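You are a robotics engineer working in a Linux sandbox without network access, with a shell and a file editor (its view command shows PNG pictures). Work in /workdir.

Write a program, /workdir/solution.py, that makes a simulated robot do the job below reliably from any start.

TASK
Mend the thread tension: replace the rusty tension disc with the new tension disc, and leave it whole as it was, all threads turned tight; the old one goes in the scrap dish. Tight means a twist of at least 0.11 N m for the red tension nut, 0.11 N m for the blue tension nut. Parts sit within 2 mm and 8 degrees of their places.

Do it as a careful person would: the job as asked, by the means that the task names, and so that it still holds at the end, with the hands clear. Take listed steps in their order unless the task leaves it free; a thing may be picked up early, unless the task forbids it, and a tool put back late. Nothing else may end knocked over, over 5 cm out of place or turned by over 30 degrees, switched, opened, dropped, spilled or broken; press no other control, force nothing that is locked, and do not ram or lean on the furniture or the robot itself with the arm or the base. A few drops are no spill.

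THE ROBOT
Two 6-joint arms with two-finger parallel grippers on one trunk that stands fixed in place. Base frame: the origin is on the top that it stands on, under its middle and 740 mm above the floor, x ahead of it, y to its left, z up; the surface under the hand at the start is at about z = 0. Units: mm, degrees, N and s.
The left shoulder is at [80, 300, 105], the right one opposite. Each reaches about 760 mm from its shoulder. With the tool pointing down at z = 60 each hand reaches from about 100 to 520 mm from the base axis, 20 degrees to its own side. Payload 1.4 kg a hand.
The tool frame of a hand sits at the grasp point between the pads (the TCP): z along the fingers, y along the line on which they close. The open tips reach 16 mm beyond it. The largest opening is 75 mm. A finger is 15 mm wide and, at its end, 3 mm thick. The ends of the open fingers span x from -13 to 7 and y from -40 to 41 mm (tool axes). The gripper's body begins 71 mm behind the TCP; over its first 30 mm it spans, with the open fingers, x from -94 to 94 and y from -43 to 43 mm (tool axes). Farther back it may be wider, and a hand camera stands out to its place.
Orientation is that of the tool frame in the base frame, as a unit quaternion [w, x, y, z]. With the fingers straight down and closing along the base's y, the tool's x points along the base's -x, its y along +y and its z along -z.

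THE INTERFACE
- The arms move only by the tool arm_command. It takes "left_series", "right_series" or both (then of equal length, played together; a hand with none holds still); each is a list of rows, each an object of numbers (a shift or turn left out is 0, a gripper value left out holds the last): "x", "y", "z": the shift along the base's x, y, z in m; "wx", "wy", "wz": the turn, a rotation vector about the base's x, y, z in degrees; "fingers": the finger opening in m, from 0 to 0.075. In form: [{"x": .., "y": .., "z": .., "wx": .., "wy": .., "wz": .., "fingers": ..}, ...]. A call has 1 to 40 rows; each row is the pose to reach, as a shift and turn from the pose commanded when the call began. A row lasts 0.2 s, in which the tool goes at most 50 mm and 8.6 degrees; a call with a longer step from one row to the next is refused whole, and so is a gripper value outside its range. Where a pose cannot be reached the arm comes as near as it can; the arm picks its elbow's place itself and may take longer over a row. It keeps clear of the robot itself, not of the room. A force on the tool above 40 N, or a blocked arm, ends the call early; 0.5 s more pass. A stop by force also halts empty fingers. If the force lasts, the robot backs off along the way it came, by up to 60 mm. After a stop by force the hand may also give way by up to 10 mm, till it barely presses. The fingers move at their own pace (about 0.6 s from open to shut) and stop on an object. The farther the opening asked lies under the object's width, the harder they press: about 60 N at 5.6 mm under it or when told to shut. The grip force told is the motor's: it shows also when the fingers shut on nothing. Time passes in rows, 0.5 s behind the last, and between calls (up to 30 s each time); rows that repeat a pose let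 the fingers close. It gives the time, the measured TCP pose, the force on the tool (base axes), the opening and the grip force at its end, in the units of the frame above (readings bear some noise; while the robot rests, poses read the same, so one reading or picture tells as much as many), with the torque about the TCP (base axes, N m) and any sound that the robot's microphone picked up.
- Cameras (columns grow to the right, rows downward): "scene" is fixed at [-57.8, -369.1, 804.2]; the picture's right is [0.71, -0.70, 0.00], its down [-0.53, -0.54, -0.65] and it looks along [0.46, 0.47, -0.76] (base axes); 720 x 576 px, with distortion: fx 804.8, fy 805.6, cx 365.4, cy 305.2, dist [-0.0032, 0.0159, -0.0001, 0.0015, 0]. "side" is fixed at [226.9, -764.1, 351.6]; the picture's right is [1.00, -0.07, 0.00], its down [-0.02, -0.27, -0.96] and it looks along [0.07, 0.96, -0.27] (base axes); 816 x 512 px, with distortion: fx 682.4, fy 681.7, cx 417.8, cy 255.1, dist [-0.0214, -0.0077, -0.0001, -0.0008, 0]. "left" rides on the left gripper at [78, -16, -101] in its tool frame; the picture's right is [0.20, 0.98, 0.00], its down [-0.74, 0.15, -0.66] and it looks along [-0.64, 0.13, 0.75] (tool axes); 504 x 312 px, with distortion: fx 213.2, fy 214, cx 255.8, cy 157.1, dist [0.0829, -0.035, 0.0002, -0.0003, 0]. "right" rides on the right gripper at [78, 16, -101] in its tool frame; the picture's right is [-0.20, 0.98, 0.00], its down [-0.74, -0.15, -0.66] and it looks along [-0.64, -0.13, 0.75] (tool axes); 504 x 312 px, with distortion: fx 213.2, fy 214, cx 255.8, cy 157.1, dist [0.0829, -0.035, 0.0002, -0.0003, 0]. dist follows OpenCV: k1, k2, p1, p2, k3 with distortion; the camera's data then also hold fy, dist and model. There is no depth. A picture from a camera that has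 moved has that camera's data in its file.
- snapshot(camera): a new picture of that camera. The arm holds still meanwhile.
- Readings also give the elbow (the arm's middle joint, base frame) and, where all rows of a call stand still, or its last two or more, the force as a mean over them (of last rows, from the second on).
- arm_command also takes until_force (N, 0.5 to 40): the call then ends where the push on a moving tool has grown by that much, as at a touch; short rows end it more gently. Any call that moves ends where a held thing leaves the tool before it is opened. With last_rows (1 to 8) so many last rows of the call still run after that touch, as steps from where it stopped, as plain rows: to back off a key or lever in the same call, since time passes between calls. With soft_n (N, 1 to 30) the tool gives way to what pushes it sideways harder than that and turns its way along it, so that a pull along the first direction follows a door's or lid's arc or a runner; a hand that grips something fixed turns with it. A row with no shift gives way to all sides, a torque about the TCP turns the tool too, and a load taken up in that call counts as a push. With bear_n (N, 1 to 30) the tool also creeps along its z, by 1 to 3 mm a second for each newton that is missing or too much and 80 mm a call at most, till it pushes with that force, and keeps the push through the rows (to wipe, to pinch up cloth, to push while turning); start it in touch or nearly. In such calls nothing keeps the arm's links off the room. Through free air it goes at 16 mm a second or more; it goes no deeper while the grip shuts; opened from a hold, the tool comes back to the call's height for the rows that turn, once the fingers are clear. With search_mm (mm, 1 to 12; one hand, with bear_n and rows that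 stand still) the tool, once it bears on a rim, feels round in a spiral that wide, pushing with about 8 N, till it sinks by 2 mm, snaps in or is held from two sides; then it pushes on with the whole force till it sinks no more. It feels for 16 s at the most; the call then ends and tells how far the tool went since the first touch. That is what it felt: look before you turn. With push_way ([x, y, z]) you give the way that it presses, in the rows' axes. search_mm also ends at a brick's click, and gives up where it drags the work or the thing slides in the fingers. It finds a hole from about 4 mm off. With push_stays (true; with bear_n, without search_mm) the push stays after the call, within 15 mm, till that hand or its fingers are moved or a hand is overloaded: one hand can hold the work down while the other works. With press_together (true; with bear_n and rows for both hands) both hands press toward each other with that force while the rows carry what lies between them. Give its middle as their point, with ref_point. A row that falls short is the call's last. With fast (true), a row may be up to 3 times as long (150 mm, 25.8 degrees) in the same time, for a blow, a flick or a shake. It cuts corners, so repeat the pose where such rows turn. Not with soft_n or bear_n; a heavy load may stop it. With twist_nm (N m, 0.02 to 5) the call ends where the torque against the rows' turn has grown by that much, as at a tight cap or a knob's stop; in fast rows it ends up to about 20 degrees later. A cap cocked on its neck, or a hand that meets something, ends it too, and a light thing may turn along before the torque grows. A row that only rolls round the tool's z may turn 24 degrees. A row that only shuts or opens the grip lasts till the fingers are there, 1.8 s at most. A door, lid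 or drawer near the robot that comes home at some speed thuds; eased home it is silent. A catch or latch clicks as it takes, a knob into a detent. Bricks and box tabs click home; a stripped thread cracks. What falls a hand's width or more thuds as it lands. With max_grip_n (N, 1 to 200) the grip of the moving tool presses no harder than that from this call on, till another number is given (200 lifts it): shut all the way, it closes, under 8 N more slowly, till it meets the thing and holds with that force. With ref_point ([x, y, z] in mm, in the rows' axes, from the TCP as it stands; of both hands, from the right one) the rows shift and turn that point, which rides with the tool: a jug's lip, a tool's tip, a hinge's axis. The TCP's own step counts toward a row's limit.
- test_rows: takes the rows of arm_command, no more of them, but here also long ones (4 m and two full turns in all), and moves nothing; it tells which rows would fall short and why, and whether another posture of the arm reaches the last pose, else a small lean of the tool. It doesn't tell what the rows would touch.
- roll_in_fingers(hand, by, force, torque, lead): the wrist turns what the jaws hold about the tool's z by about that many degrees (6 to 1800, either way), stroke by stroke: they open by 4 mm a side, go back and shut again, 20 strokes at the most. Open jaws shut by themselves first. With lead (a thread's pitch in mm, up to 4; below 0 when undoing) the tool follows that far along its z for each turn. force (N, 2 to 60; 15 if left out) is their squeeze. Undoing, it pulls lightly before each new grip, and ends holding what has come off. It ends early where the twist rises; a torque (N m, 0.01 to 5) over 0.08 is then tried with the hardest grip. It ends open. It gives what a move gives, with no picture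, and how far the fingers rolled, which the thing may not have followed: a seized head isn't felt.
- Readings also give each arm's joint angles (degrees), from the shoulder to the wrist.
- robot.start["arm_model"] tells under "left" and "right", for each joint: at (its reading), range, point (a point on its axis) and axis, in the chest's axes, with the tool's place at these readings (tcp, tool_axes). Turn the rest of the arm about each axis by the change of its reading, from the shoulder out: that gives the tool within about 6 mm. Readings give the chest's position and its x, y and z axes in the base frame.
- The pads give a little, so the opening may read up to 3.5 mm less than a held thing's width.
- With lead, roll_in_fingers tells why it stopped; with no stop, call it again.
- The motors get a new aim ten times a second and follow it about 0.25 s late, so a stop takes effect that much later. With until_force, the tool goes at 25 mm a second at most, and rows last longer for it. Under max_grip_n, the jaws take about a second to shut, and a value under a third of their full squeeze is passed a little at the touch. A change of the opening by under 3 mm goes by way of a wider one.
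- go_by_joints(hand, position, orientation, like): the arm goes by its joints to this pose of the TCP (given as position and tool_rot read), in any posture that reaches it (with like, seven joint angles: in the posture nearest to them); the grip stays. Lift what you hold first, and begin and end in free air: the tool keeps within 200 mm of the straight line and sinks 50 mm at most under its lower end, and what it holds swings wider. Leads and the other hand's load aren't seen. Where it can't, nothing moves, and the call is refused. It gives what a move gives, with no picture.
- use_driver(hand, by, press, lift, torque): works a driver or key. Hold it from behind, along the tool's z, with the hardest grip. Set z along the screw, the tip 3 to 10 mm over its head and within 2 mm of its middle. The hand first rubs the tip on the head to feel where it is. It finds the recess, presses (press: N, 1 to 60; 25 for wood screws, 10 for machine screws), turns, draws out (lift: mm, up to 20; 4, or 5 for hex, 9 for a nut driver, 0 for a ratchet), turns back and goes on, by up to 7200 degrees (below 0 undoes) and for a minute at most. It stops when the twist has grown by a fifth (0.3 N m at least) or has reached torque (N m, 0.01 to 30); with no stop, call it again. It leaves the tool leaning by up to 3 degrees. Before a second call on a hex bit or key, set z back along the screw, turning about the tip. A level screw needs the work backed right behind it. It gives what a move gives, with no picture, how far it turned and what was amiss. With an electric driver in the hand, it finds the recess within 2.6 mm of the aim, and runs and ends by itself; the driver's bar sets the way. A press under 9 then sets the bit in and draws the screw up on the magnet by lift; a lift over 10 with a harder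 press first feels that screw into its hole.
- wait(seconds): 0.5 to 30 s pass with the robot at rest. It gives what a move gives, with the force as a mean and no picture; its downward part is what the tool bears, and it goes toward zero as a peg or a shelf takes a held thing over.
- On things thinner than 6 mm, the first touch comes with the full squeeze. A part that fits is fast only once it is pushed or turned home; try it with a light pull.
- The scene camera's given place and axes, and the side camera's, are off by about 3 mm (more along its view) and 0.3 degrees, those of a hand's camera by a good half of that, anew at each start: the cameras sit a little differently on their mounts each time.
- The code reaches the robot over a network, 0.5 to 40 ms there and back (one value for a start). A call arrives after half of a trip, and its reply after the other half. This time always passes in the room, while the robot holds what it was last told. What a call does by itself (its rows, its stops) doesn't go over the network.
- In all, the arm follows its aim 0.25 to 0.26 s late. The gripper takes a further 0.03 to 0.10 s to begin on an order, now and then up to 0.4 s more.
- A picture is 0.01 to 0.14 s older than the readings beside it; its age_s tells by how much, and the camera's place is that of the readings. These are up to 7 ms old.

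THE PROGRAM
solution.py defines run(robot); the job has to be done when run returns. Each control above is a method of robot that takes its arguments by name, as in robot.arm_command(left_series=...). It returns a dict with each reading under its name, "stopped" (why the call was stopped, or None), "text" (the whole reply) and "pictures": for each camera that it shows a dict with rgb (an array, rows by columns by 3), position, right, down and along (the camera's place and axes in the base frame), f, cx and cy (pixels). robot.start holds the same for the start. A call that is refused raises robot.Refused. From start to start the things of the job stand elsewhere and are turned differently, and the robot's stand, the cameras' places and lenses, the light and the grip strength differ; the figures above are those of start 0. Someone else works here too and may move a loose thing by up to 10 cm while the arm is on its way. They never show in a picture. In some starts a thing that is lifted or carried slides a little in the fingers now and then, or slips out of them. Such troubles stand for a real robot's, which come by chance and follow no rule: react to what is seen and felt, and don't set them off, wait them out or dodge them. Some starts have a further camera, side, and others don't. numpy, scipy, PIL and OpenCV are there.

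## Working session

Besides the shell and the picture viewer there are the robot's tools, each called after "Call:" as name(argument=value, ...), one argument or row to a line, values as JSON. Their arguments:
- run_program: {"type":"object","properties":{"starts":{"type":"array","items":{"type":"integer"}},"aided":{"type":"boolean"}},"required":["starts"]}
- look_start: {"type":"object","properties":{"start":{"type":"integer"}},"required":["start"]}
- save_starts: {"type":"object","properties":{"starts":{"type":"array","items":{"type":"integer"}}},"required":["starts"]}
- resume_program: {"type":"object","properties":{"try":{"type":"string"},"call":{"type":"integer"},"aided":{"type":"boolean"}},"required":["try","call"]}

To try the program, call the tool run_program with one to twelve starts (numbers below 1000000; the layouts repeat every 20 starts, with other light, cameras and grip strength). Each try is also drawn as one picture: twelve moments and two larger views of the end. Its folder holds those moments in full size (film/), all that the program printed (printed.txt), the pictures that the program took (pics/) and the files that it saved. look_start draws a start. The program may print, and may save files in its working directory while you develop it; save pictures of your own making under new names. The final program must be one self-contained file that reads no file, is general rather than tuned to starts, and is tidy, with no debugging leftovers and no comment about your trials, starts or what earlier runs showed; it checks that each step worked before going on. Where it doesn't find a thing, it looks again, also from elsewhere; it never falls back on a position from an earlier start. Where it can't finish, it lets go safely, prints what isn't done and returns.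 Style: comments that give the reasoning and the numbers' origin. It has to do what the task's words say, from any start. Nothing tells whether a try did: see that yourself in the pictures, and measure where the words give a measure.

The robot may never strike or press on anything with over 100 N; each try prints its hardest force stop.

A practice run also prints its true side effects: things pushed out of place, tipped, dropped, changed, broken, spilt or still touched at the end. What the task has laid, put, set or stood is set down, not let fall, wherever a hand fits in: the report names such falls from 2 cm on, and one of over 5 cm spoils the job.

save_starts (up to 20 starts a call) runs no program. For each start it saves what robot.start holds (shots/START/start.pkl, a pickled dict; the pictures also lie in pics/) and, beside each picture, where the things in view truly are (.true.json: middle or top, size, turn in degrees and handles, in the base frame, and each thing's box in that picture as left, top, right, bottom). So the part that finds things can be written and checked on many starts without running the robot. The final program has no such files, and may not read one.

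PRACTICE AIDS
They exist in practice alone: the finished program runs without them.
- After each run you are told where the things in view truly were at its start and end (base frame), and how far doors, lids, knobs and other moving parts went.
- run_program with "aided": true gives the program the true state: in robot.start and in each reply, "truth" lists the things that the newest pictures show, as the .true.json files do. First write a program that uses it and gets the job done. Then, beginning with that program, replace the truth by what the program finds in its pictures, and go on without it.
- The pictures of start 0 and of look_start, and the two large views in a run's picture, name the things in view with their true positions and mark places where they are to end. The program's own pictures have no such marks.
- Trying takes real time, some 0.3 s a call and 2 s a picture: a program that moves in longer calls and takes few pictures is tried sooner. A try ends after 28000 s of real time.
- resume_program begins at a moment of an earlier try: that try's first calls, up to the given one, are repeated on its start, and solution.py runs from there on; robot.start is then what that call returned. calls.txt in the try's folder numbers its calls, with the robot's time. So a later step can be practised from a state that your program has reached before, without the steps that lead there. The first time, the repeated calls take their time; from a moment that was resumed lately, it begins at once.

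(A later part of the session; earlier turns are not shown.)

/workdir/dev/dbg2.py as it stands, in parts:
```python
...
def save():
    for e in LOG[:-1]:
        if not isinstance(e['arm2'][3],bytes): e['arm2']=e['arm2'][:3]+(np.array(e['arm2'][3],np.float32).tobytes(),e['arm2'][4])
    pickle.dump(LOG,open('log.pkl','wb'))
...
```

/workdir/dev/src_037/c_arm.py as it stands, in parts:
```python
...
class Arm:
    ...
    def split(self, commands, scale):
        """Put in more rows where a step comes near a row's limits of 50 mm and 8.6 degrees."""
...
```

Call:
run_program(
  starts=[200,201,202,203,204,205,206,207,208,209,210,211],
)

```text
start 200: the program ran to its end; ended at 671 s after 428 calls; force stops 0; side effects: none; picture: runs/037_start200/film.png
truly, at the start (base frame, mm): tension block middle [340.0, 38.0, 52.0], turned -90.0 degrees; tension disc middle [287.0, 213.0, 22.0], turned -90.0 degrees; tension disc middle [341.0, 83.0, 61.0], turned -90.0 degrees; felt pad middle [341.0, 83.0, 65.0], turned -90.0 degrees; spring cup middle [341.0, 83.0, 70.0], turned -90.0 degrees; cone spring middle [341.0, 83.0, 79.0], turned -90.0 degrees; stop washer middle [341.0, 83.0, 90.0], turned -90.0 degrees; felt pad middle [340.0, -7.0, 54.0], turned -90.0 degrees; tension disc middle [340.0, -7.0, 58.0], turned -90.0 degrees; tension disc middle [340.0, -7.0, 61.0], turned -90.0 degrees; felt pad middle [340.0, -7.0, 65.0], turned -90.0 degrees; spring cup middle [340.0, -7.0, 71.0], turned -90.0 degrees; cone spring middle [340.0, -7.0, 79.0], turned -90.0 degrees; stop washer middle [340.0, -7.0, 90.0], turned -90.0 degrees; red tension nut middle [341.0, 83.0, 100.0], turned -90.0 degrees; blue tension nut middle [340.0, -7.0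, 99.0], turned -90.0 degrees
truly, at the end (base frame, mm): tension block middle [340.0, 38.0, 52.0], turned -90.0 degrees; felt pad middle [341.0, 83.0, 54.0], turned -92.0 degrees; tension disc middle [341.0, 84.0, 58.0], turned -110.0 degrees; tension disc middle [341.0, 83.0, 61.0], turned -94.0 degrees; felt pad middle [341.0, 83.0, 65.0], turned -94.0 degrees; spring cup middle [340.0, 83.0, 71.0], turned -94.0 degrees; cone spring middle [341.0, 83.0, 79.0], turned -91.0 degrees; stop washer middle [341.0, 83.0, 90.0], turned -93.0 degrees; felt pad middle [340.0, -7.0, 54.0], turned -90.0 degrees; tension disc middle [340.0, -7.0, 58.0], turned -90.0 degrees; tension disc middle [340.0, -7.0, 61.0], turned -90.0 degrees; felt pad middle [340.0, -7.0, 65.0], turned -90.0 degrees; spring cup middle [340.0, -7.0, 71.0], turned -90.0 degrees; cone spring middle [340.0, -7.0, 79.0], turned -90.0 degrees; stop washer middle [340.0, -7.0, 90.0], turned -91.0 degrees; red tension nut middle [341.0, 83.0, 99.0], turned -137.0 degrees
Done.

start 201: the program ran to its end; ended at 726 s after 464 calls; force stops 0; side effects: none; picture: runs/037_start201/film.png
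truly, at the start (base frame, mm): tension block middle [241.0, -49.0, 52.0], turned -73.0 degrees; felt pad middle [227.0, -6.0, 54.0], turned -73.0 degrees; tension disc middle [225.0, 142.0, 22.0], turned -87.0 degrees; tension disc middle [227.0, -6.0, 61.0], turned -73.0 degrees; felt pad middle [227.0, -6.0, 65.0], turned -73.0 degrees; spring cup middle [227.0, -6.0, 70.0], turned -73.0 degrees; cone spring middle [227.0, -6.0, 79.0], turned -73.0 degrees; stop washer middle [227.0, -6.0, 90.0], turned -73.0 degrees; felt pad middle [254.0, -92.0, 54.0], turned -73.0 degrees; tension disc middle [254.0, -92.0, 58.0], turned -73.0 degrees; tension disc middle [254.0, -92.0, 61.0], turned -73.0 degrees; felt pad middle [254.0, -92.0, 65.0], turned -73.0 degrees; spring cup middle [254.0, -92.0, 71.0], turned -73.0 degrees; cone spring middle [254.0, -92.0, 79.0], turned -73.0 degrees; stop washer middle [254.0, -92.0, 90.0], turned -73.0 degrees; red tension nut middle [227.0, -6.0, 100.0], turned -73.0 degrees
truly, at the end (base frame, mm): tension block middle [241.0, -49.0, 52.0], turned -73.0 degrees; felt pad middle [227.0, -5.0, 54.0], turned -73.0 degrees; tension disc middle [227.0, -6.0, 58.0], turned -93.0 degrees; tension disc middle [227.0, -6.0, 61.0], turned -74.0 degrees; felt pad middle [227.0, -6.0, 65.0], turned -74.0 degrees; spring cup middle [227.0, -6.0, 71.0], turned -74.0 degrees; cone spring middle [227.0, -7.0, 79.0], turned -75.0 degrees; stop washer middle [227.0, -6.0, 90.0], turned -75.0 degrees; felt pad middle [254.0, -92.0, 54.0], turned -73.0 degrees; tension disc middle [254.0, -92.0, 58.0], turned -73.0 degrees; tension disc middle [254.0, -92.0, 61.0], turned -73.0 degrees; felt pad middle [254.0, -92.0, 65.0], turned -73.0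 degrees; spring cup middle [254.0, -92.0, 71.0], turned -73.0 degrees; cone spring middle [254.0, -92.0, 79.0], turned -73.0 degrees; stop washer middle [254.0, -92.0, 90.0], turned -73.0 degrees; red tension nut middle [227.0, -6.0, 99.0], turned -69.0 degrees
Done.

start 202: the program ran to its end; ended at 660 s after 423 calls; force stops 0; side effects: none; picture: runs/037_start202/film.png
truly, at the start (base frame, mm): tension block middle [297.0, 101.0, 52.0], turned -87.0 degrees; felt pad middle [294.0, 146.0, 54.0], turned -87.0 degrees; tension disc middle [296.0, 282.0, 22.0], turned -87.0 degrees; tension disc middle [294.0, 146.0, 61.0], turned -87.0 degrees; felt pad middle [294.0, 146.0, 65.0], turned -87.0 degrees; spring cup middle [294.0, 146.0, 70.0], turned -87.0 degrees; cone spring middle [294.0, 146.0, 79.0], turned -87.0 degrees; stop washer middle [294.0, 146.0, 90.0], turned -87.0 degrees; felt pad middle [300.0, 57.0, 54.0], turned -87.0 degrees; tension disc middle [300.0, 57.0, 58.0], turned -87.0 degrees; tension disc middle [300.0, 57.0, 61.0], turned -87.0 degrees; felt pad middle [300.0, 57.0, 65.0], turned -87.0 degrees; spring cup middle [300.0, 57.0, 71.0], turned -87.0 degrees; cone spring middle [300.0, 57.0, 79.0], turned -87.0 degrees; stop washer middle [300.0, 57.0, 90.0], turned -87.0 degrees; red tension nut middle [294.0, 146.0, 100.0], turned -87.0 degrees
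truly, at the end (base frame, mm): tension block middle [297.0, 101.0, 52.0], turned -87.0 degrees; felt pad middle [294.0, 146.0, 54.0], turned -87.0 degrees; tension disc middle [295.0, 147.0, 58.0], turned -107.0 degrees; tension disc middle [294.0, 147.0, 61.0], turned -88.0 degrees; felt pad middle [295.0, 146.0, 65.0], turned -88.0 degrees; spring cup middle [294.0, 146.0, 71.0], turned -87.0 degrees; cone spring middle [295.0, 146.0, 79.0], turned -88.0 degrees; stop washer middle [294.0, 147.0, 90.0], turned -89.0 degrees; felt pad middle [300.0, 57.0, 54.0], turned -87.0 degrees; tension disc middle [300.0, 57.0, 58.0], turned -87.0 degrees; tension disc middle [300.0, 57.0, 61.0], turned -87.0 degrees; felt pad middle [300.0, 57.0, 65.0], turned -87.0 degrees; spring cup middle [300.0, 57.0, 71.0], turned -87.0 degrees; cone spring middle [300.0, 57.0, 79.0], turned -87.0 degrees; stop washer middle [300.0, 57.0, 90.0], turned -87.0 degrees; red tension nut middle [294.0, 146.0, 99.0], turned -133.0 degrees
Done.

start 203: the program ran to its end; ended at 724 s after 463 calls; force stops 0; side effects: none; picture: runs/037_start203/film.png
truly, at the start (base frame, mm): tension block middle [125.0, 37.0, 52.0], turned -86.0 degrees; felt pad middle [121.0, 81.0, 54.0], turned -86.0 degrees; tension disc middle [164.0, 219.0, 22.0], turned -95.0 degrees; tension disc middle [121.0, 81.0, 61.0], turned -86.0 degrees; felt pad middle [121.0, 81.0, 65.0], turned -86.0 degrees; spring cup middle [121.0, 81.0, 70.0], turned -86.0 degrees; cone spring middle [121.0, 81.0, 79.0], turned -86.0 degrees; stop washer middle [121.0, 81.0, 90.0], turned -86.0 degrees; felt pad middle [128.0, -8.0, 54.0], turned -86.0 degrees; tension disc middle [128.0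, -8.0, 58.0], turned -86.0 degrees; tension disc middle [128.0, -8.0, 61.0], turned -86.0 degrees; felt pad middle [128.0, -8.0, 65.0], turned -86.0 degrees; spring cup middle [128.0, -8.0, 71.0], turned -86.0 degrees; cone spring middle [128.0, -8.0, 79.0], turned -86.0 degrees; stop washer middle [128.0, -8.0, 90.0], turned -86.0 degrees; red tension nut middle [121.0, 81.0, 100.0], turned -86.0 degrees
truly, at the end (base frame, mm): tension block middle [125.0, 37.0, 52.0], turned -86.0 degrees; felt pad middle [121.0, 82.0, 54.0], turned -86.0 degrees; tension disc middle [121.0, 82.0, 58.0], turned -109.0 degrees; tension disc middle [121.0, 82.0, 61.0], turned -87.0 degrees; felt pad middle [121.0, 81.0, 65.0], turned -86.0 degrees; spring cup middle [121.0, 81.0, 71.0], turned -88.0 degrees; cone spring middle [122.0, 82.0, 79.0], turned -87.0 degrees; stop washer middle [121.0, 82.0, 90.0], turned -86.0 degrees; felt pad middle [128.0, -8.0, 54.0], turned -86.0 degrees; tension disc middle [128.0, -8.0, 58.0], turned -86.0 degrees; tension disc middle [128.0, -8.0, 61.0], turned -86.0 degrees; felt pad middle [128.0, -8.0, 65.0], turned -86.0 degrees; spring cup middle [128.0, -8.0, 71.0], turned -86.0 degrees; cone spring middle [128.0, -8.0, 79.0], turned -86.0 degrees; stop washer middle [128.0, -8.0, 90.0], turned -86.0 degrees; red tension nut middle [121.0, 81.0, 99.0], turned -89.0 degrees
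Done.

start 204: the program ran to its end; ended at 716 s after 460 calls; force stops 0; side effects: none; picture: runs/037_start204/film.png
truly, at the start (base frame, mm): tension block middle [142.0, 84.0, 52.0], turned -86.0 degrees; tension disc middle [175.0, 266.0, 22.0], turned -85.0 degrees; tension disc middle [139.0, 129.0, 61.0], turned -86.0 degrees; felt pad middle [139.0, 129.0, 65.0], turned -86.0 degrees; spring cup middle [139.0, 129.0, 70.0], turned -86.0 degrees; cone spring middle [139.0, 129.0, 79.0], turned -86.0 degrees; stop washer middle [139.0, 129.0, 90.0], turned -86.0 degrees; tension disc middle [145.0, 39.0, 58.0], turned -86.0 degrees; tension disc middle [145.0, 39.0, 61.0], turned -86.0 degrees; felt pad middle [145.0, 39.0, 65.0], turned -86.0 degrees; spring cup middle [145.0, 39.0, 71.0], turned -86.0 degrees; cone spring middle [145.0, 39.0, 79.0], turned -86.0 degrees; stop washer middle [145.0, 39.0, 90.0], turned -86.0 degrees; red tension nut middle [139.0, 129.0, 100.0], turned -86.0 degrees; blue tension nut middle [145.0, 39.0, 99.0], turned -86.0 degrees; rusty tension disc middle [139.0, 129.0, 58.0], turned -86.0 degrees
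truly, at the end (base frame, mm): tension block middle [142.0, 84.0, 52.0], turned -86.0 degrees; tension disc middle [138.0, 129.0, 58.0], turned -124.0 degrees; tension disc middle [139.0, 129.0, 61.0], turned -87.0 degrees; felt pad middle [139.0, 129.0, 65.0], turned -87.0 degrees; spring cup middle [139.0, 130.0, 71.0], turned -88.0 degrees; cone spring middle [139.0, 129.0, 79.0], turned -88.0 degrees; stop washer middle [138.0, 130.0, 90.0], turned -85.0 degrees; tension disc middle [145.0, 39.0, 58.0], turned -86.0 degrees; tension disc middle [145.0, 39.0, 61.0], turned -86.0 degrees; felt pad middle [145.0, 39.0, 65.0], turned -86.0 degrees; spring cup middle [145.0, 39.0, 71.0], turned -86.0 degrees; cone spring middle [145.0, 39.0, 79.0], turned -86.0 degrees; stop washer middle [145.0, 39.0, 90.0], turned -86.0 degrees; red tension nut middle [139.0, 129.0, 99.0], turned -104.0 degrees; blue tension nut middle [145.0, 39.0, 99.0], turned -113.0 degrees; rusty tension disc middle [294.0, 149.0, 6.0], turned -102.0 degrees
Done.

start 205: the program ran to its end; ended at 617 s after 400 calls; force stops 0; side effects: none; picture: runs/037_start205/film.png
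truly, at the start (base frame, mm): tension block middle [240.0, 91.0, 52.0], turned -78.0 degrees; tension disc middle [225.0, 246.0, 22.0], turned -86.0 degrees; tension disc middle [230.0, 135.0, 61.0], turned -78.0 degrees; felt pad middle [230.0, 135.0, 65.0], turned -78.0 degrees; spring cup middle [230.0, 135.0, 70.0], turned -78.0 degrees; cone spring middle [230.0, 135.0, 79.0], turned -78.0 degrees; stop washer middle [230.0, 135.0, 90.0], turned -78.0 degrees; felt pad middle [250.0, 47.0, 54.0], turned -78.0 degrees; tension disc middle [250.0, 47.0, 58.0], turned -78.0 degrees; tension disc middle [250.0, 47.0, 61.0], turned -78.0 degrees; felt pad middle [250.0, 47.0, 65.0], turned -78.0 degrees; spring cup middle [250.0, 47.0, 71.0], turned -78.0 degrees; cone spring middle [250.0, 47.0, 79.0], turned -78.0 degrees; stop washer middle [250.0, 47.0, 90.0], turned -78.0 degrees; red tension nut middle [230.0, 135.0, 100.0], turned -78.0 degrees; blue tension nut middle [250.0, 47.0, 99.0], turned -78.0 degrees
truly, at the end (base frame, mm): tension block middle [240.0, 91.0, 52.0], turned -78.0 degrees; tension disc middle [230.0, 136.0, 58.0], turned -115.0 degrees; tension disc middle [230.0, 135.0, 61.0], turned -80.0 degrees; felt pad middle [230.0, 135.0, 65.0], turned -80.0 degrees; spring cup middle [230.0, 135.0, 71.0], turned -79.0 degrees; cone spring middle [229.0, 135.0, 79.0], turned -78.0 degrees; stop washer middle [230.0, 135.0, 90.0], turned -79.0 degrees; felt pad middle [250.0, 47.0, 54.0], turned -78.0 degrees; tension disc middle [250.0, 47.0, 58.0], turned -78.0 degrees; tension disc middle [250.0, 47.0, 61.0], turned -78.0 degrees; felt pad middle [250.0, 47.0, 65.0], turned -78.0 degrees; spring cup middle [250.0, 47.0, 71.0],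 turned -78.0 degrees; cone spring middle [250.0, 47.0, 79.0], turned -78.0 degrees; stop washer middle [250.0, 47.0, 90.0], turned -78.0 degrees; red tension nut middle [230.0, 135.0, 99.0], turned -107.0 degrees; blue tension nut middle [250.0, 47.0, 99.0], turned -109.0 degrees
Done.

start 206: the program ran to its end; ended at 703 s after 458 calls; force stops 0; side effects: none; picture: runs/037_start206/film.png
truly, at the start (base frame, mm): tension block middle [300.0, 97.0, 52.0], turned -85.0 degrees; felt pad middle [295.0, 142.0, 54.0], turned -85.0 degrees; tension disc middle [228.0, 266.0, 22.0], turned -85.0 degrees; tension disc middle [295.0, 142.0, 61.0], turned -85.0 degrees; felt pad middle [295.0, 142.0, 65.0], turned -85.0 degrees; spring cup middle [295.0, 142.0, 70.0], turned -85.0 degrees; cone spring middle [295.0, 142.0, 79.0], turned -85.0 degrees; stop washer middle [295.0, 142.0, 90.0], turned -85.0 degrees; felt pad middle [304.0, 53.0, 54.0], turned -85.0 degrees; tension disc middle [304.0, 53.0, 58.0], turned -85.0 degrees; tension disc middle [304.0, 53.0, 61.0], turned -85.0 degrees; felt pad middle [304.0, 53.0, 65.0], turned -85.0 degrees; spring cup middle [304.0, 53.0, 71.0], turned -85.0 degrees; cone spring middle [304.0, 53.0, 79.0], turned -85.0 degrees; stop washer middle [304.0, 53.0, 90.0], turned -85.0 degrees; red tension nut middle [295.0, 142.0, 100.0], turned -85.0 degrees
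truly, at the end (base frame, mm): tension block middle [300.0, 97.0, 52.0], turned -85.0 degrees; felt pad middle [295.0, 142.0, 54.0], turned -85.0 degrees; tension disc middle [295.0, 142.0, 58.0], turned -124.0 degrees; tension disc middle [295.0, 142.0, 61.0], turned -86.0 degrees; felt pad middle [296.0, 142.0, 65.0], turned -87.0 degrees; spring cup middle [295.0, 142.0, 71.0], turned -87.0 degrees; cone spring middle [296.0, 142.0, 79.0], turned -86.0 degrees; stop washer middle [295.0, 142.0, 90.0], turned -87.0 degrees; felt pad middle [304.0, 53.0, 54.0], turned -85.0 degrees; tension disc middle [304.0, 53.0, 58.0], turned -85.0 degrees; tension disc middle [304.0, 53.0, 61.0], turned -85.0 degrees; felt pad middle [304.0, 53.0, 65.0], turned -85.0 degrees; spring cup middle [304.0, 53.0, 71.0], turned -85.0 degrees; cone spring middle [304.0, 53.0, 79.0], turned -85.0 degrees; stop washer middle [304.0, 53.0, 90.0], turned -85.0 degrees; red tension nut middle [295.0, 142.0, 99.0], turned -122.0 degrees
Done.

start 207: the program ran to its end; ended at 691 s after 451 calls; force stops 0; side effects: none; picture: runs/037_start207/film.png
truly, at the start (base frame, mm): tension block middle [217.0, 121.0, 52.0], turned -93.0 degrees; felt pad middle [220.0, 166.0, 54.0], turned -93.0 degrees; tension disc middle [267.0, 281.0, 22.0], turned -87.0 degrees; tension disc middle [220.0, 166.0, 61.0], turned -93.0 degrees; felt pad middle [220.0, 166.0, 65.0], turned -93.0 degrees; spring cup middle [220.0, 166.0, 70.0], turned -93.0 degrees; cone spring middle [220.0, 166.0, 79.0], turned -93.0 degrees; stop washer middle [220.0, 166.0, 90.0], turned -93.0 degrees; felt pad middle [215.0, 76.0, 54.0], turned -93.0 degrees; tension disc middle [215.0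, 76.0, 58.0], turned -93.0 degrees; tension disc middle [215.0, 76.0, 61.0], turned -93.0 degrees; felt pad middle [215.0, 76.0, 65.0], turned -93.0 degrees; spring cup middle [215.0, 76.0, 71.0], turned -93.0 degrees; cone spring middle [215.0, 76.0, 79.0], turned -93.0 degrees; stop washer middle [215.0, 76.0, 90.0], turned -93.0 degrees; red tension nut middle [220.0, 166.0, 100.0], turned -93.0 degrees
truly, at the end (base frame, mm): tension block middle [217.0, 121.0, 52.0], turned -93.0 degrees; felt pad middle [219.0, 166.0, 54.0], turned -94.0 degrees; tension disc middle [220.0, 166.0, 58.0], turned -113.0 degrees; tension disc middle [220.0, 166.0, 61.0], turned -96.0 degrees; felt pad middle [220.0, 166.0, 65.0], turned -94.0 degrees; spring cup middle [220.0, 166.0, 71.0], turned -93.0 degrees; cone spring middle [219.0, 166.0, 79.0], turned -96.0 degrees; stop washer middle [220.0, 166.0, 90.0], turned -95.0 degrees; felt pad middle [215.0, 76.0, 54.0], turned -93.0 degrees; tension disc middle [215.0, 76.0, 58.0], turned -93.0 degrees; tension disc middle [215.0, 76.0, 61.0], turned -93.0 degrees; felt pad middle [215.0, 76.0, 65.0], turned -93.0 degrees; spring cup middle [215.0, 76.0, 71.0], turned -93.0 degrees; cone spring middle [215.0, 76.0, 79.0], turned -93.0 degrees; stop washer middle [215.0, 76.0, 90.0], turned -93.0 degrees; red tension nut middle [220.0, 166.0, 99.0], turned -112.0 degrees
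Done.

start 208: the program ran to its end; ended at 755 s after 487 calls; force stops 0; side effects: none; picture: runs/037_start208/film.png
truly, at the start (base frame, mm): tension block middle [180.0, 104.0, 52.0], turned -96.0 degrees; tension disc middle [241.0, 288.0, 22.0], turned -92.0 degrees; tension disc middle [185.0, 149.0, 61.0], turned -96.0 degrees; felt pad middle [185.0, 149.0, 65.0], turned -96.0 degrees; spring cup middle [185.0, 149.0, 70.0], turned -96.0 degrees; cone spring middle [185.0, 149.0, 79.0], turned -96.0 degrees; stop washer middle [185.0, 149.0, 90.0], turned -96.0 degrees; felt pad middle [176.0, 59.0, 54.0], turned -96.0 degrees; tension disc middle [176.0, 59.0, 58.0], turned -96.0 degrees; tension disc middle [176.0, 59.0, 61.0], turned -96.0 degrees; felt pad middle [176.0, 59.0, 65.0], turned -96.0 degrees; spring cup middle [176.0, 59.0, 71.0], turned -96.0 degrees; cone spring middle [176.0, 59.0, 79.0], turned -96.0 degrees; stop washer middle [176.0, 59.0, 90.0], turned -96.0 degrees; red tension nut middle [185.0, 149.0, 100.0], turned -96.0 degrees; blue tension nut middle [176.0, 59.0, 99.0], turned -96.0 degrees
truly, at the end (base frame, mm): tension block middle [180.0, 104.0, 52.0], turned -96.0 degrees; tension disc middle [185.0, 149.0, 58.0], turned -150.0 degrees; tension disc middle [185.0, 148.0, 61.0], turned -98.0 degrees; felt pad middle [185.0, 148.0, 65.0], turned -98.0 degrees; spring cup middle [185.0, 148.0, 71.0], turned -96.0 degrees; cone spring middle [185.0, 149.0, 79.0], turned -98.0 degrees; stop washer middle [185.0, 148.0, 90.0], turned -95.0 degrees; felt pad middle [176.0, 59.0, 54.0], turned -96.0 degrees; tension disc middle [176.0, 59.0, 58.0], turned -96.0 degrees; tension disc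 middle [176.0, 59.0, 61.0], turned -96.0 degrees; felt pad middle [176.0, 59.0, 65.0], turned -96.0 degrees; spring cup middle [176.0, 59.0, 71.0], turned -96.0 degrees; cone spring middle [176.0, 59.0, 79.0], turned -96.0 degrees; stop washer middle [176.0, 59.0, 90.0], turned -96.0 degrees; red tension nut middle [185.0, 149.0, 99.0], turned -143.0 degrees; blue tension nut middle [176.0, 59.0, 99.0], turned -129.0 degrees
Done.

start 209: the program ran to its end; ended at 692 s after 439 calls; force stops 0; side effects: none; picture: runs/037_start209/film.png
truly, at the start (base frame, mm): tension block middle [231.0, 79.0, 52.0], turned -71.0 degrees; felt pad middle [216.0, 122.0, 54.0], turned -71.0 degrees; tension disc middle [283.0, 267.0, 22.0], turned -96.0 degrees; tension disc middle [216.0, 122.0, 61.0], turned -71.0 degrees; felt pad middle [216.0, 122.0, 65.0], turned -71.0 degrees; spring cup middle [216.0, 122.0, 70.0], turned -71.0 degrees; cone spring middle [216.0, 122.0, 79.0], turned -71.0 degrees; stop washer middle [216.0, 122.0, 90.0], turned -71.0 degrees; felt pad middle [246.0, 37.0, 54.0], turned -71.0 degrees; tension disc middle [246.0, 37.0, 58.0], turned -71.0 degrees; tension disc middle [246.0, 37.0, 61.0], turned -71.0 degrees; felt pad middle [246.0, 37.0, 65.0], turned -71.0 degrees; spring cup middle [246.0, 37.0, 71.0], turned -71.0 degrees; cone spring middle [246.0, 37.0, 79.0], turned -71.0 degrees; stop washer middle [246.0, 37.0, 90.0], turned -71.0 degrees; red tension nut middle [216.0, 122.0, 100.0], turned -71.0 degrees
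truly, at the end (base frame, mm): tension block middle [231.0, 79.0, 52.0], turned -71.0 degrees; felt pad middle [216.0, 122.0, 54.0], turned -71.0 degrees; tension disc middle [216.0, 122.0, 58.0], turned -91.0 degrees; tension disc middle [217.0, 122.0, 61.0], turned -71.0 degrees; felt pad middle [216.0, 122.0, 65.0], turned -72.0 degrees; spring cup middle [217.0, 122.0, 71.0], turned -71.0 degrees; cone spring middle [217.0, 122.0, 79.0], turned -72.0 degrees; stop washer middle [216.0, 122.0, 90.0], turned -74.0 degrees; felt pad middle [246.0, 37.0, 54.0], turned -71.0 degrees; tension disc middle [246.0, 37.0, 58.0], turned -71.0 degrees; tension disc middle [246.0, 37.0, 61.0], turned -71.0 degrees; felt pad middle [246.0, 37.0, 65.0], turned -71.0 degrees; spring cup middle [246.0, 37.0, 71.0], turned -71.0 degrees; cone spring middle [246.0, 37.0, 79.0], turned -71.0 degrees; stop washer middle [246.0, 37.0, 90.0], turned -71.0 degrees; red tension nut middle [216.0, 122.0, 99.0], turned -88.0 degrees
Done.

start 210: the program ran to its end; ended at 660 s after 426 calls; force stops 0; side effects: none; picture: runs/037_start210/film.png
truly, at the start (base frame, mm): tension block middle [170.0, 95.0, 52.0], turned -95.0 degrees; tension disc middle [225.0, 254.0, 22.0], turned -88.0 degrees; tension disc middle [174.0, 140.0, 61.0], turned -95.0 degrees; felt pad middle [174.0, 140.0, 65.0], turned -95.0 degrees; spring cup middle [174.0, 140.0, 70.0], turned -95.0 degrees; cone spring middle [174.0, 140.0, 79.0], turned -95.0 degrees; stop washer middle [174.0, 140.0, 90.0], turned -95.0 degrees; tension disc middle [166.0, 50.0, 58.0], turned -95.0 degrees; tension disc middle [166.0, 50.0, 61.0], turned -95.0 degrees; felt pad middle [166.0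, 50.0, 65.0], turned -95.0 degrees; spring cup middle [166.0, 50.0, 71.0], turned -95.0 degrees; cone spring middle [166.0, 50.0, 79.0], turned -95.0 degrees; stop washer middle [166.0, 50.0, 90.0], turned -95.0 degrees; red tension nut middle [174.0, 140.0, 100.0], turned -95.0 degrees; blue tension nut middle [166.0, 50.0, 99.0], turned -95.0 degrees; rusty tension disc middle [174.0, 140.0, 58.0], turned -95.0 degrees
truly, at the end (base frame, mm): tension block middle [170.0, 95.0, 52.0], turned -95.0 degrees; felt pad middle [174.0, 139.0, 54.0], turned -96.0 degrees; tension disc middle [174.0, 140.0, 58.0], turned -135.0 degrees; tension disc middle [174.0, 139.0, 61.0], turned -97.0 degrees; felt pad middle [174.0, 139.0, 65.0], turned -97.0 degrees; spring cup middle [174.0, 139.0, 71.0], turned -98.0 degrees; cone spring middle [175.0, 139.0, 79.0], turned -97.0 degrees; stop washer middle [174.0, 139.0, 90.0], turned -97.0 degrees; tension disc middle [166.0, 50.0, 58.0], turned -95.0 degrees; tension disc middle [166.0, 50.0, 61.0], turned -95.0 degrees; felt pad middle [166.0, 50.0, 65.0], turned -95.0 degrees; spring cup middle [166.0, 50.0, 71.0], turned -95.0 degrees; cone spring middle [166.0, 50.0, 79.0], turned -95.0 degrees; stop washer middle [166.0, 50.0, 90.0], turned -95.0 degrees; red tension nut middle [174.0, 140.0, 99.0], turned -127.0 degrees; blue tension nut middle [166.0, 50.0, 99.0], turned -125.0 degrees
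Done.

start 211: the program ran to its end; ended at 742 s after 477 calls; force stops 0; side effects: none; picture: runs/037_start211/film.png
truly, at the start (base frame, mm): tension block middle [342.0, 28.0, 52.0], turned -88.0 degrees; felt pad middle [340.0, 72.0, 54.0], turned -88.0 degrees; tension disc middle [281.0, 200.0, 22.0], turned -88.0 degrees; tension disc middle [340.0, 72.0, 61.0], turned -88.0 degrees; felt pad middle [340.0, 72.0, 65.0], turned -88.0 degrees; spring cup middle [340.0, 72.0, 70.0], turned -88.0 degrees; cone spring middle [340.0, 72.0, 79.0], turned -88.0 degrees; stop washer middle [340.0, 72.0, 90.0], turned -88.0 degrees; felt pad middle [344.0, -17.0, 54.0], turned -88.0 degrees; tension disc middle [344.0, -17.0, 58.0], turned -88.0 degrees; tension disc middle [344.0, -17.0, 61.0], turned -88.0 degrees; felt pad middle [344.0, -17.0, 65.0], turned -88.0 degrees; spring cup middle [344.0, -17.0, 71.0], turned -88.0 degrees; cone spring middle [344.0, -17.0, 79.0], turned -88.0 degrees; stop washer middle [344.0, -17.0, 90.0], turned -88.0 degrees; red tension nut middle [340.0, 72.0, 100.0], turned -88.0 degrees
truly, at the end (base frame, mm): tension block middle [342.0, 28.0, 52.0], turned -88.0 degrees; felt pad middle [341.0, 73.0, 54.0], turned -88.0 degrees; tension disc middle [340.0, 72.0, 58.0], turned -108.0 degrees; tension disc middle [340.0, 73.0, 61.0], turned -89.0 degrees; felt pad middle [340.0, 73.0, 65.0], turned -89.0 degrees; spring cup middle [340.0, 73.0, 71.0], turned -89.0 degrees; cone spring middle [340.0, 73.0, 79.0], turned -91.0 degrees; stop washer middle [340.0, 73.0, 90.0], turned -90.0 degrees; felt pad middle [344.0, -17.0, 54.0], turned -88.0 degrees; tension disc middle [344.0,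 -17.0, 58.0], turned -88.0 degrees; tension disc middle [344.0, -17.0, 61.0], turned -88.0 degrees; felt pad middle [344.0, -17.0, 65.0], turned -88.0 degrees; spring cup middle [344.0, -17.0, 71.0], turned -88.0 degrees; cone spring middle [344.0, -17.0, 79.0], turned -88.0 degrees; stop washer middle [344.0, -17.0, 90.0], turned -88.0 degrees; red tension nut middle [340.0, 73.0, 99.0], turned -146.0 degrees
Done.
```

```bash
cd /workdir; ls runs/037_start200 runs/037_start200/film | head -40; python3 -c "
from PIL import Image
import glob
for f in sorted(glob.glob('runs/037_start200/film/*')): print(f, Image.open(f).size)
print(Image.open('runs/037_start200/film.png').size)"
```

```text
runs/037_start200:
calls.txt
film
film.png
pics
printed.txt
solution.py

runs/037_start200/film:
00_0s.png
01_22s.png
02_59s.png
03_87s.png
04_113s.png
05_167s.png
06_210s.png
07_293s.png
08_368s.png
09_457s.png
10_626s.png
11_671s.png
runs/037_start200/film/00_0s.png (640, 400)
runs/037_start200/film/01_22s.png (640, 400)
runs/037_start200/film/02_59s.png (640, 400)
runs/037_start200/film/03_87s.png (640, 400)
runs/037_start200/film/04_113s.png (640, 400)
runs/037_start200/film/05_167s.png (640, 400)
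runs/037_start200/film/06_210s.png (640, 400)
runs/037_start200/film/07_293s.png (640, 400)
runs/037_start200/film/08_368s.png (640, 400)
runs/037_start200/film/09_457s.png (640, 400)
runs/037_start200/film/10_626s.png (640, 400)
runs/037_start200/film/11_671s.png (640, 400)
(1280, 1000)
```

View /workdir/runs/037_start208/film.png

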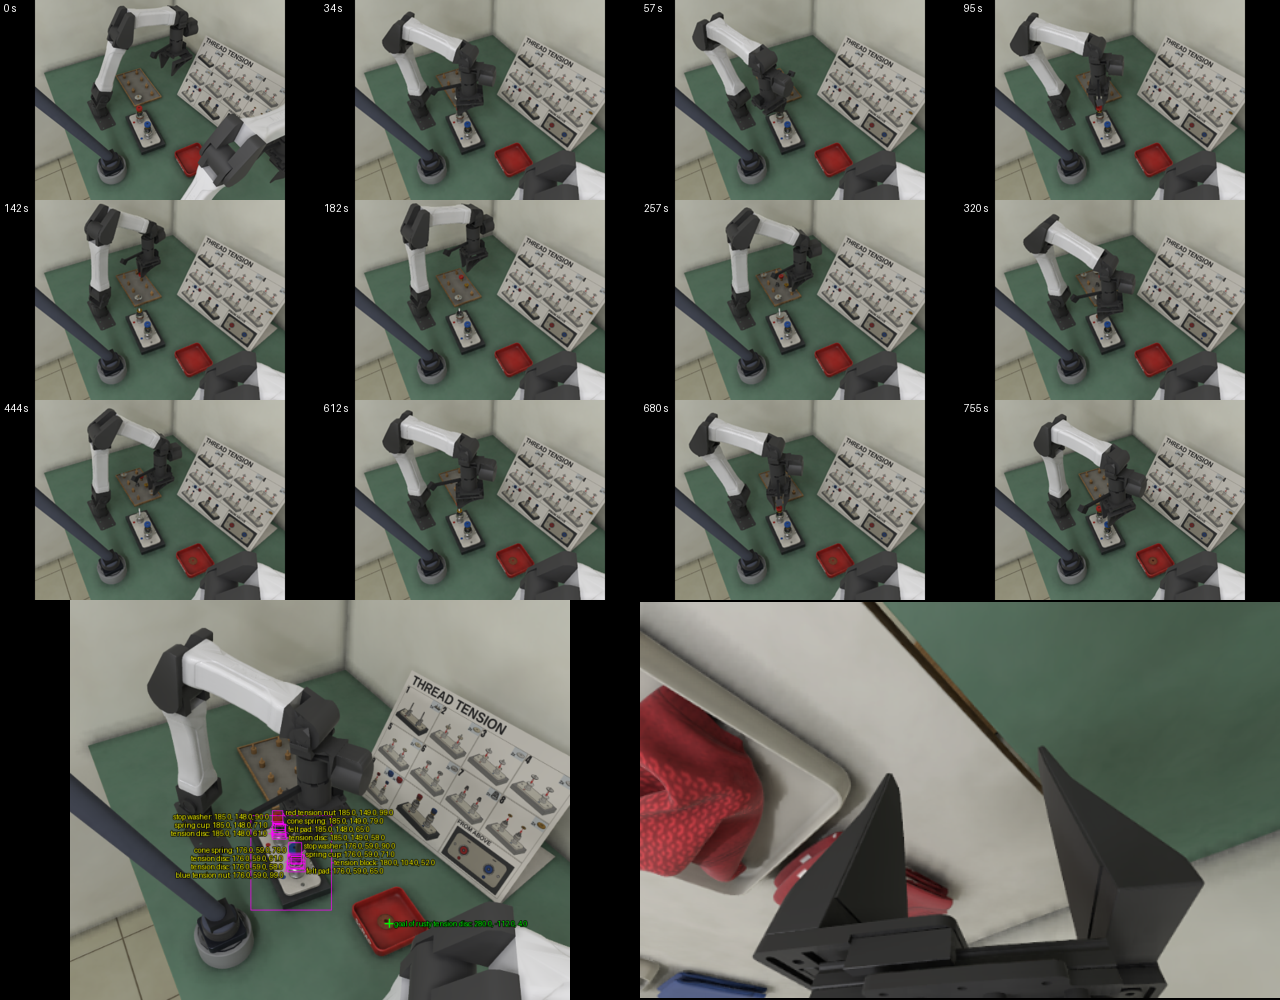

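```bash
cd /workdir && python3 - <<'E'
from PIL import Image, ImageDraw
import glob
W=Image.new('RGB',(4*500,3*400))
for i,s in enumerate(range(200,212)):
    f=sorted(glob.glob(f'runs/037_start{s}/film/*'))[-1]
    im=Image.open(f).convert('RGB').crop((70,0,570,400))
    ImageDraw.Draw(im).text((5,5),str(s),fill=(255,255,0))
    W.paste(im,((i%4)*500,(i//4)*400))
W.save('dev/ends_037.png')
E
head -c 600 runs/037_start208/calls.txt; echo; tail -n 22 runs/037_start208/calls.txt | cut -c1-260
```

```text
1 2.0 s arm_command
2 3.1 s arm_command
3 3.1 s snapshot
4 5.1 s arm_command
5 5.1 s snapshot
6 7.7 s arm_command
7 7.7 s snapshot
8 10.7 s arm_command
9 10.7 s snapshot
10 14.0 s arm_command
11 14.0 s snapshot
12 17.8 s arm_command
13 17.8 s snapshot
14 23.1 s arm_command
15 23.1 s snapshot
16 26.6 s arm_command
17 26.6 s snapshot
18 28.3 s arm_command
19 28.3 s snapshot
20 31.3 s arm_command
21 31.3 s snapshot
22 33.9 s arm_command
23 34.0 s snapshot
24 35.6 s arm_command
25 35.6 s snapshot
26 38.9 s arm_command
27 38.9 s snapshot
28 39.7 s arm_command
29 40.5 s arm_command
30 41.8 s arm_com
466 736.3 s arm_command
467 739.1 s arm_command
468 739.8 s arm_command
469 740.5 s arm_command
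470 741.8 s arm_command
471 742.6 s arm_command
472 743.3 s arm_command
473 744.0 s arm_command
474 744.9 s arm_command
475 745.6 s arm_command
476 746.4 s arm_command
477 747.1 s arm_command
478 747.8 s arm_command
479 748.5 s arm_command
480 749.3 s arm_command
481 750.0 s arm_command
482 750.8 s arm_command
483 751.5 s arm_command
484 752.2 s arm_command
485 753.2 s arm_command
486 753.9 s arm_command
487 755.0 s arm_command
```

View /workdir/dev/ends_037.png

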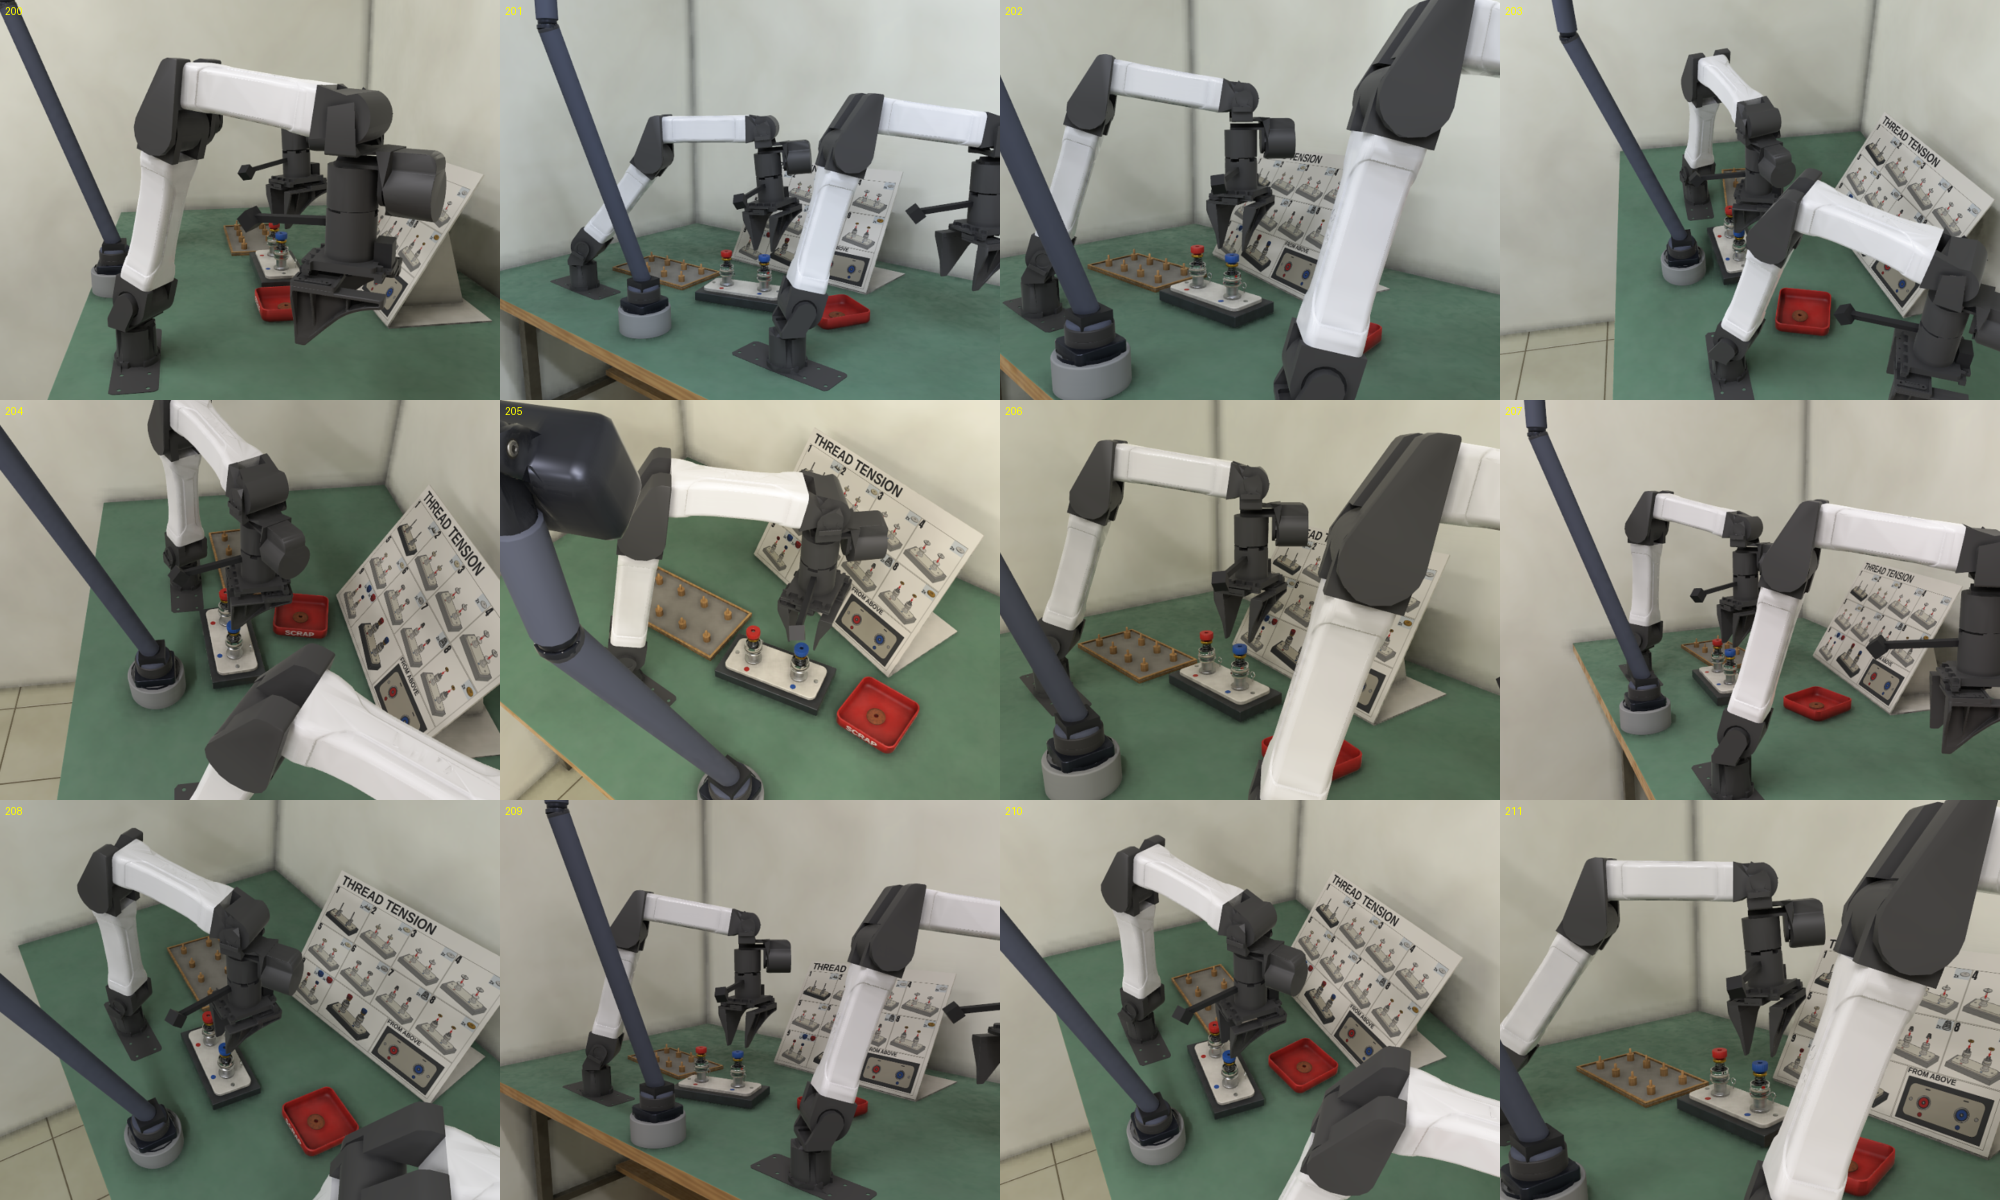

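```bash
cd /workdir && ls runs/037_start202/pics | wc -l; ls runs/037_start202/pics | tail -6; grep -l "twist" runs/*/printed.txt | tail -5; cat dev/dbg2.py | head -80
```

```text
210
448_left.json
448_left.png
450_left.json
450_left.png
452_left.json
452_left.png
runs/014_start13/printed.txt
runs/022_start3/printed.txt


# ---- development only
import pickle, time as _time, traceback
LOG=[]; T0=_time.time()
np.set_printoptions(linewidth=200,suppress=True,precision=2)
def say(*a):
    print(f'[{SPY.n} {SPY.clock:.0f}s]',*a)
class Spy:
    def __init__(s,r): s.r=r; s.start=r.start; s.Refused=r.Refused; s.n=0; s.truth=r.start.get('truth'); s.clock=0; s.spent=0
    def __getattr__(s,k):
        f=getattr(s.r,k)
        def g(**kw):
            t=_time.time(); out=f(**kw); s.n+=1; s.clock=out.get('clock',s.clock); s.spent+=_time.time()-t
            if 'pictures' in out and out['pictures']: s.truth=out.get('truth')
            ex=[l for l in out['text'].split('\n') if not l.startswith(('right_','chest','left_','left joints','clock','taken','stops so far'))]
            ex=[l for l in ex if not l.startswith('right joints')]
            if ex: say('   >>',k,ex)
            return out
        return g
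_fit=Hand.fit
def fit(s,picture,thing,prior,cov,reaches):
    r=_fit(s,picture,thing,prior,cov,reaches)
    d=s.pose(r[2])[0]-s.pose(prior)[0]
    if thing!='fingers': d=d-np.r_[(r[2]-prior)[PLACE[thing]][:2],0]
    if r[0]<.72 or length(d)>3.5 or len(r[1])<45: say(f"     fit {thing} share {r[0]:.2f} n {len(r[1])} shift",d)
    return r
Hand.fit=fit
_snap=Hand.snap
def snap(s):
    p=_snap(s); j=JOB
    LOG.append(dict(n=s.robot.n,data=p.data,state=s.state.copy(),cov=s.covariance.copy(),joints=s.arm.joints.copy(),opening=s.arm.opening,truth=s.robot.truth,load=s.load,taken=dict(s.taken),nut=s.red_nut_on,
        arm2=(s.arm.aim.copy(),s.arm.command.copy(),s.arm.way.copy(),list(s.arm.stops)[-150:],s.arm.in_step),part=j.part and j.part.name,foot=j.foot.copy(),lies={k.name:(tuple(v[0]),)+tuple(v[1:]) for k,v in j.lies.items()}))
    if j.part and s.robot.truth: say('     held',true_held(j),'open',s.arm.opening)
    return p
Hand.snap=snap
def save():
    for e in LOG[:-1]:
        if not isinstance(e['arm2'][3],bytes): e['arm2']=e['arm2'][:3]+(np.array(e['arm2'][3],np.float32).tobytes(),e['arm2'][4])
    pickle.dump(LOG,open('log.pkl','wb'))
TN={'red nut':'red tension','washer':'stop washer','spring':'cone spring','cup':'spring cup','felt pad':'felt pad','upper disc':'tension disc','new disc':'tension disc','rusty disc':'rusty'}
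def true_held(j):
    if not j.robot.truth: return ''
    p,R=j.hand.pose(); P=p+R@j.foot
    c=[t for t in j.robot.truth if t['name'].startswith(TN[j.part.name])]
    if not c: return ''
    t=min(c,key=lambda t:length(t['centre']-P))
    return f"{j.part.name} tilt {t['tilt']} z {t['foot_top_z']} true-est {t['centre']-P-[0,0,j.part.height/2]}"
def wrap(name,after=None,before=None):
    f=getattr(Job,name)
    def g(s,*a,**k):
        b=before(s,*a,**k) if before else None
        r=f(s,*a,**k)
        if after: after(s,r,b,*a,**k)
        return r
    setattr(Job,name,g)
def toolmiss(s,site,z,spot): return (s.hand.pose()[1].T@s.miss(site,z,spot))*[1,1,-1]
wrap('settle',lambda s,r,b,site,z,spot,*a,**k:say('   settled',site.thing,'z %.1f'%z,toolmiss(s,site,z,spot),'in',(s.robot.n-b)//2),lambda s,*a,**k:s.robot.n)
wrap('check_load',lambda s,r,b:say('   load',s.part.name,b,'->',s.foot,'open',s.arm.opening),lambda s:s.foot.copy())
wrap('take',lambda s,r,b,part,*a:say('   took',s.foot,'open',s.arm.opening,s.arm.grip),lambda s,part,*a:say("== take",part.name))
wrap("comes_alone",lambda s,r,b:r or say("!! CLING",s.part.name))
for nm in('unscrew','screw_on','scrap','check_blue_nut','survey'): wrap(nm,lambda s,*a,**k:save(),lambda s,*a,nm=nm,**k:say('==',nm,'real %.0f in calls %.0f'%(_time.time()-T0,SPY.spent)))
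_go=Hand.go
def go(h,tcp,tool,step=30,**k):
    r=_go(h,tcp,tool,step,**k); s=JOB
    if k.get('free') is False and s.part:
        p,R=s.hand.pose(); d=R.T@(p-tcp)*[1,1,-1]; say('     contact move: foot z %.1f'%(p+R@s.foot)[2],'lag',d,'shake' if k.get('shake') else '','F',s.arm.force)
    return r
Hand.go=go
_roll=Hand.roll
def roll(s,tcp,yaw,step=18,**k):
    r=_roll(s,tcp,yaw,step,**k)
    if k.get('free') is False: say('     roll tips z %.1f'%(s.pose()[0][2]-TIP),'lag',s.pose()[0]-tcp,'tz',s.arm.reply['left_ft_torque'][2],'q6 %.0f lag %.1f'%(s.arm.joints[5],(s.arm.aim-s.arm.joints)[5]),s.arm.opening,s.arm.grip)
    return r
Hand.roll=roll
_dish=find_dish
def find_dish(p,c):
    r=_dish(p,c); say('   dish',r); return r
_Job=Job.__init__
def init(s,robot):
```

```bash
cd /workdir && for d in runs/036_start26 runs/036_start1 runs/036_start10; do echo $d; grep -n "check_blue_nut" -B8 -A22 $d/printed.txt | cut -c1-150 | grep "roll\|check"; done
cat > dev/dishpics.py <<'E'
import sys,glob,json,numpy as np
from PIL import Image,ImageDraw
run=sys.argv[1]; starts=sys.argv[2:]
W=Image.new('RGB',(4*504,((len(starts)+3)//4)*312))
for i,s in enumerate(starts):
    fs=sorted(glob.glob(f'runs/{run}_start{s}/pics/*_left.png'))
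    n=len(fs); best=None
    for f in fs[int(n*0.58):]:
        a=np.asarray(Image.open(f).convert('RGB')).astype(float)+5
        red=((a[...,0]>1.9*a[...,1])&(a[...,0]>1.9*a[...,2]))[:200].sum()
        if best is None or red>best[0]: best=(red,f)
    im=Image.open(best[1]).convert('RGB'); ImageDraw.Draw(im).text((5,5),s+' '+best[1].split('/')[-1],fill=(255,255,0))
    W.paste(im,((i%4)*504,(i//4)*312))
W.save('dev/dish_%s.png'%run)
E
python3 dev/dishpics.py 037 201 202 206 207 209 211 200 203
```

```text
runs/036_start26
runs/036_start1
runs/036_start10
```

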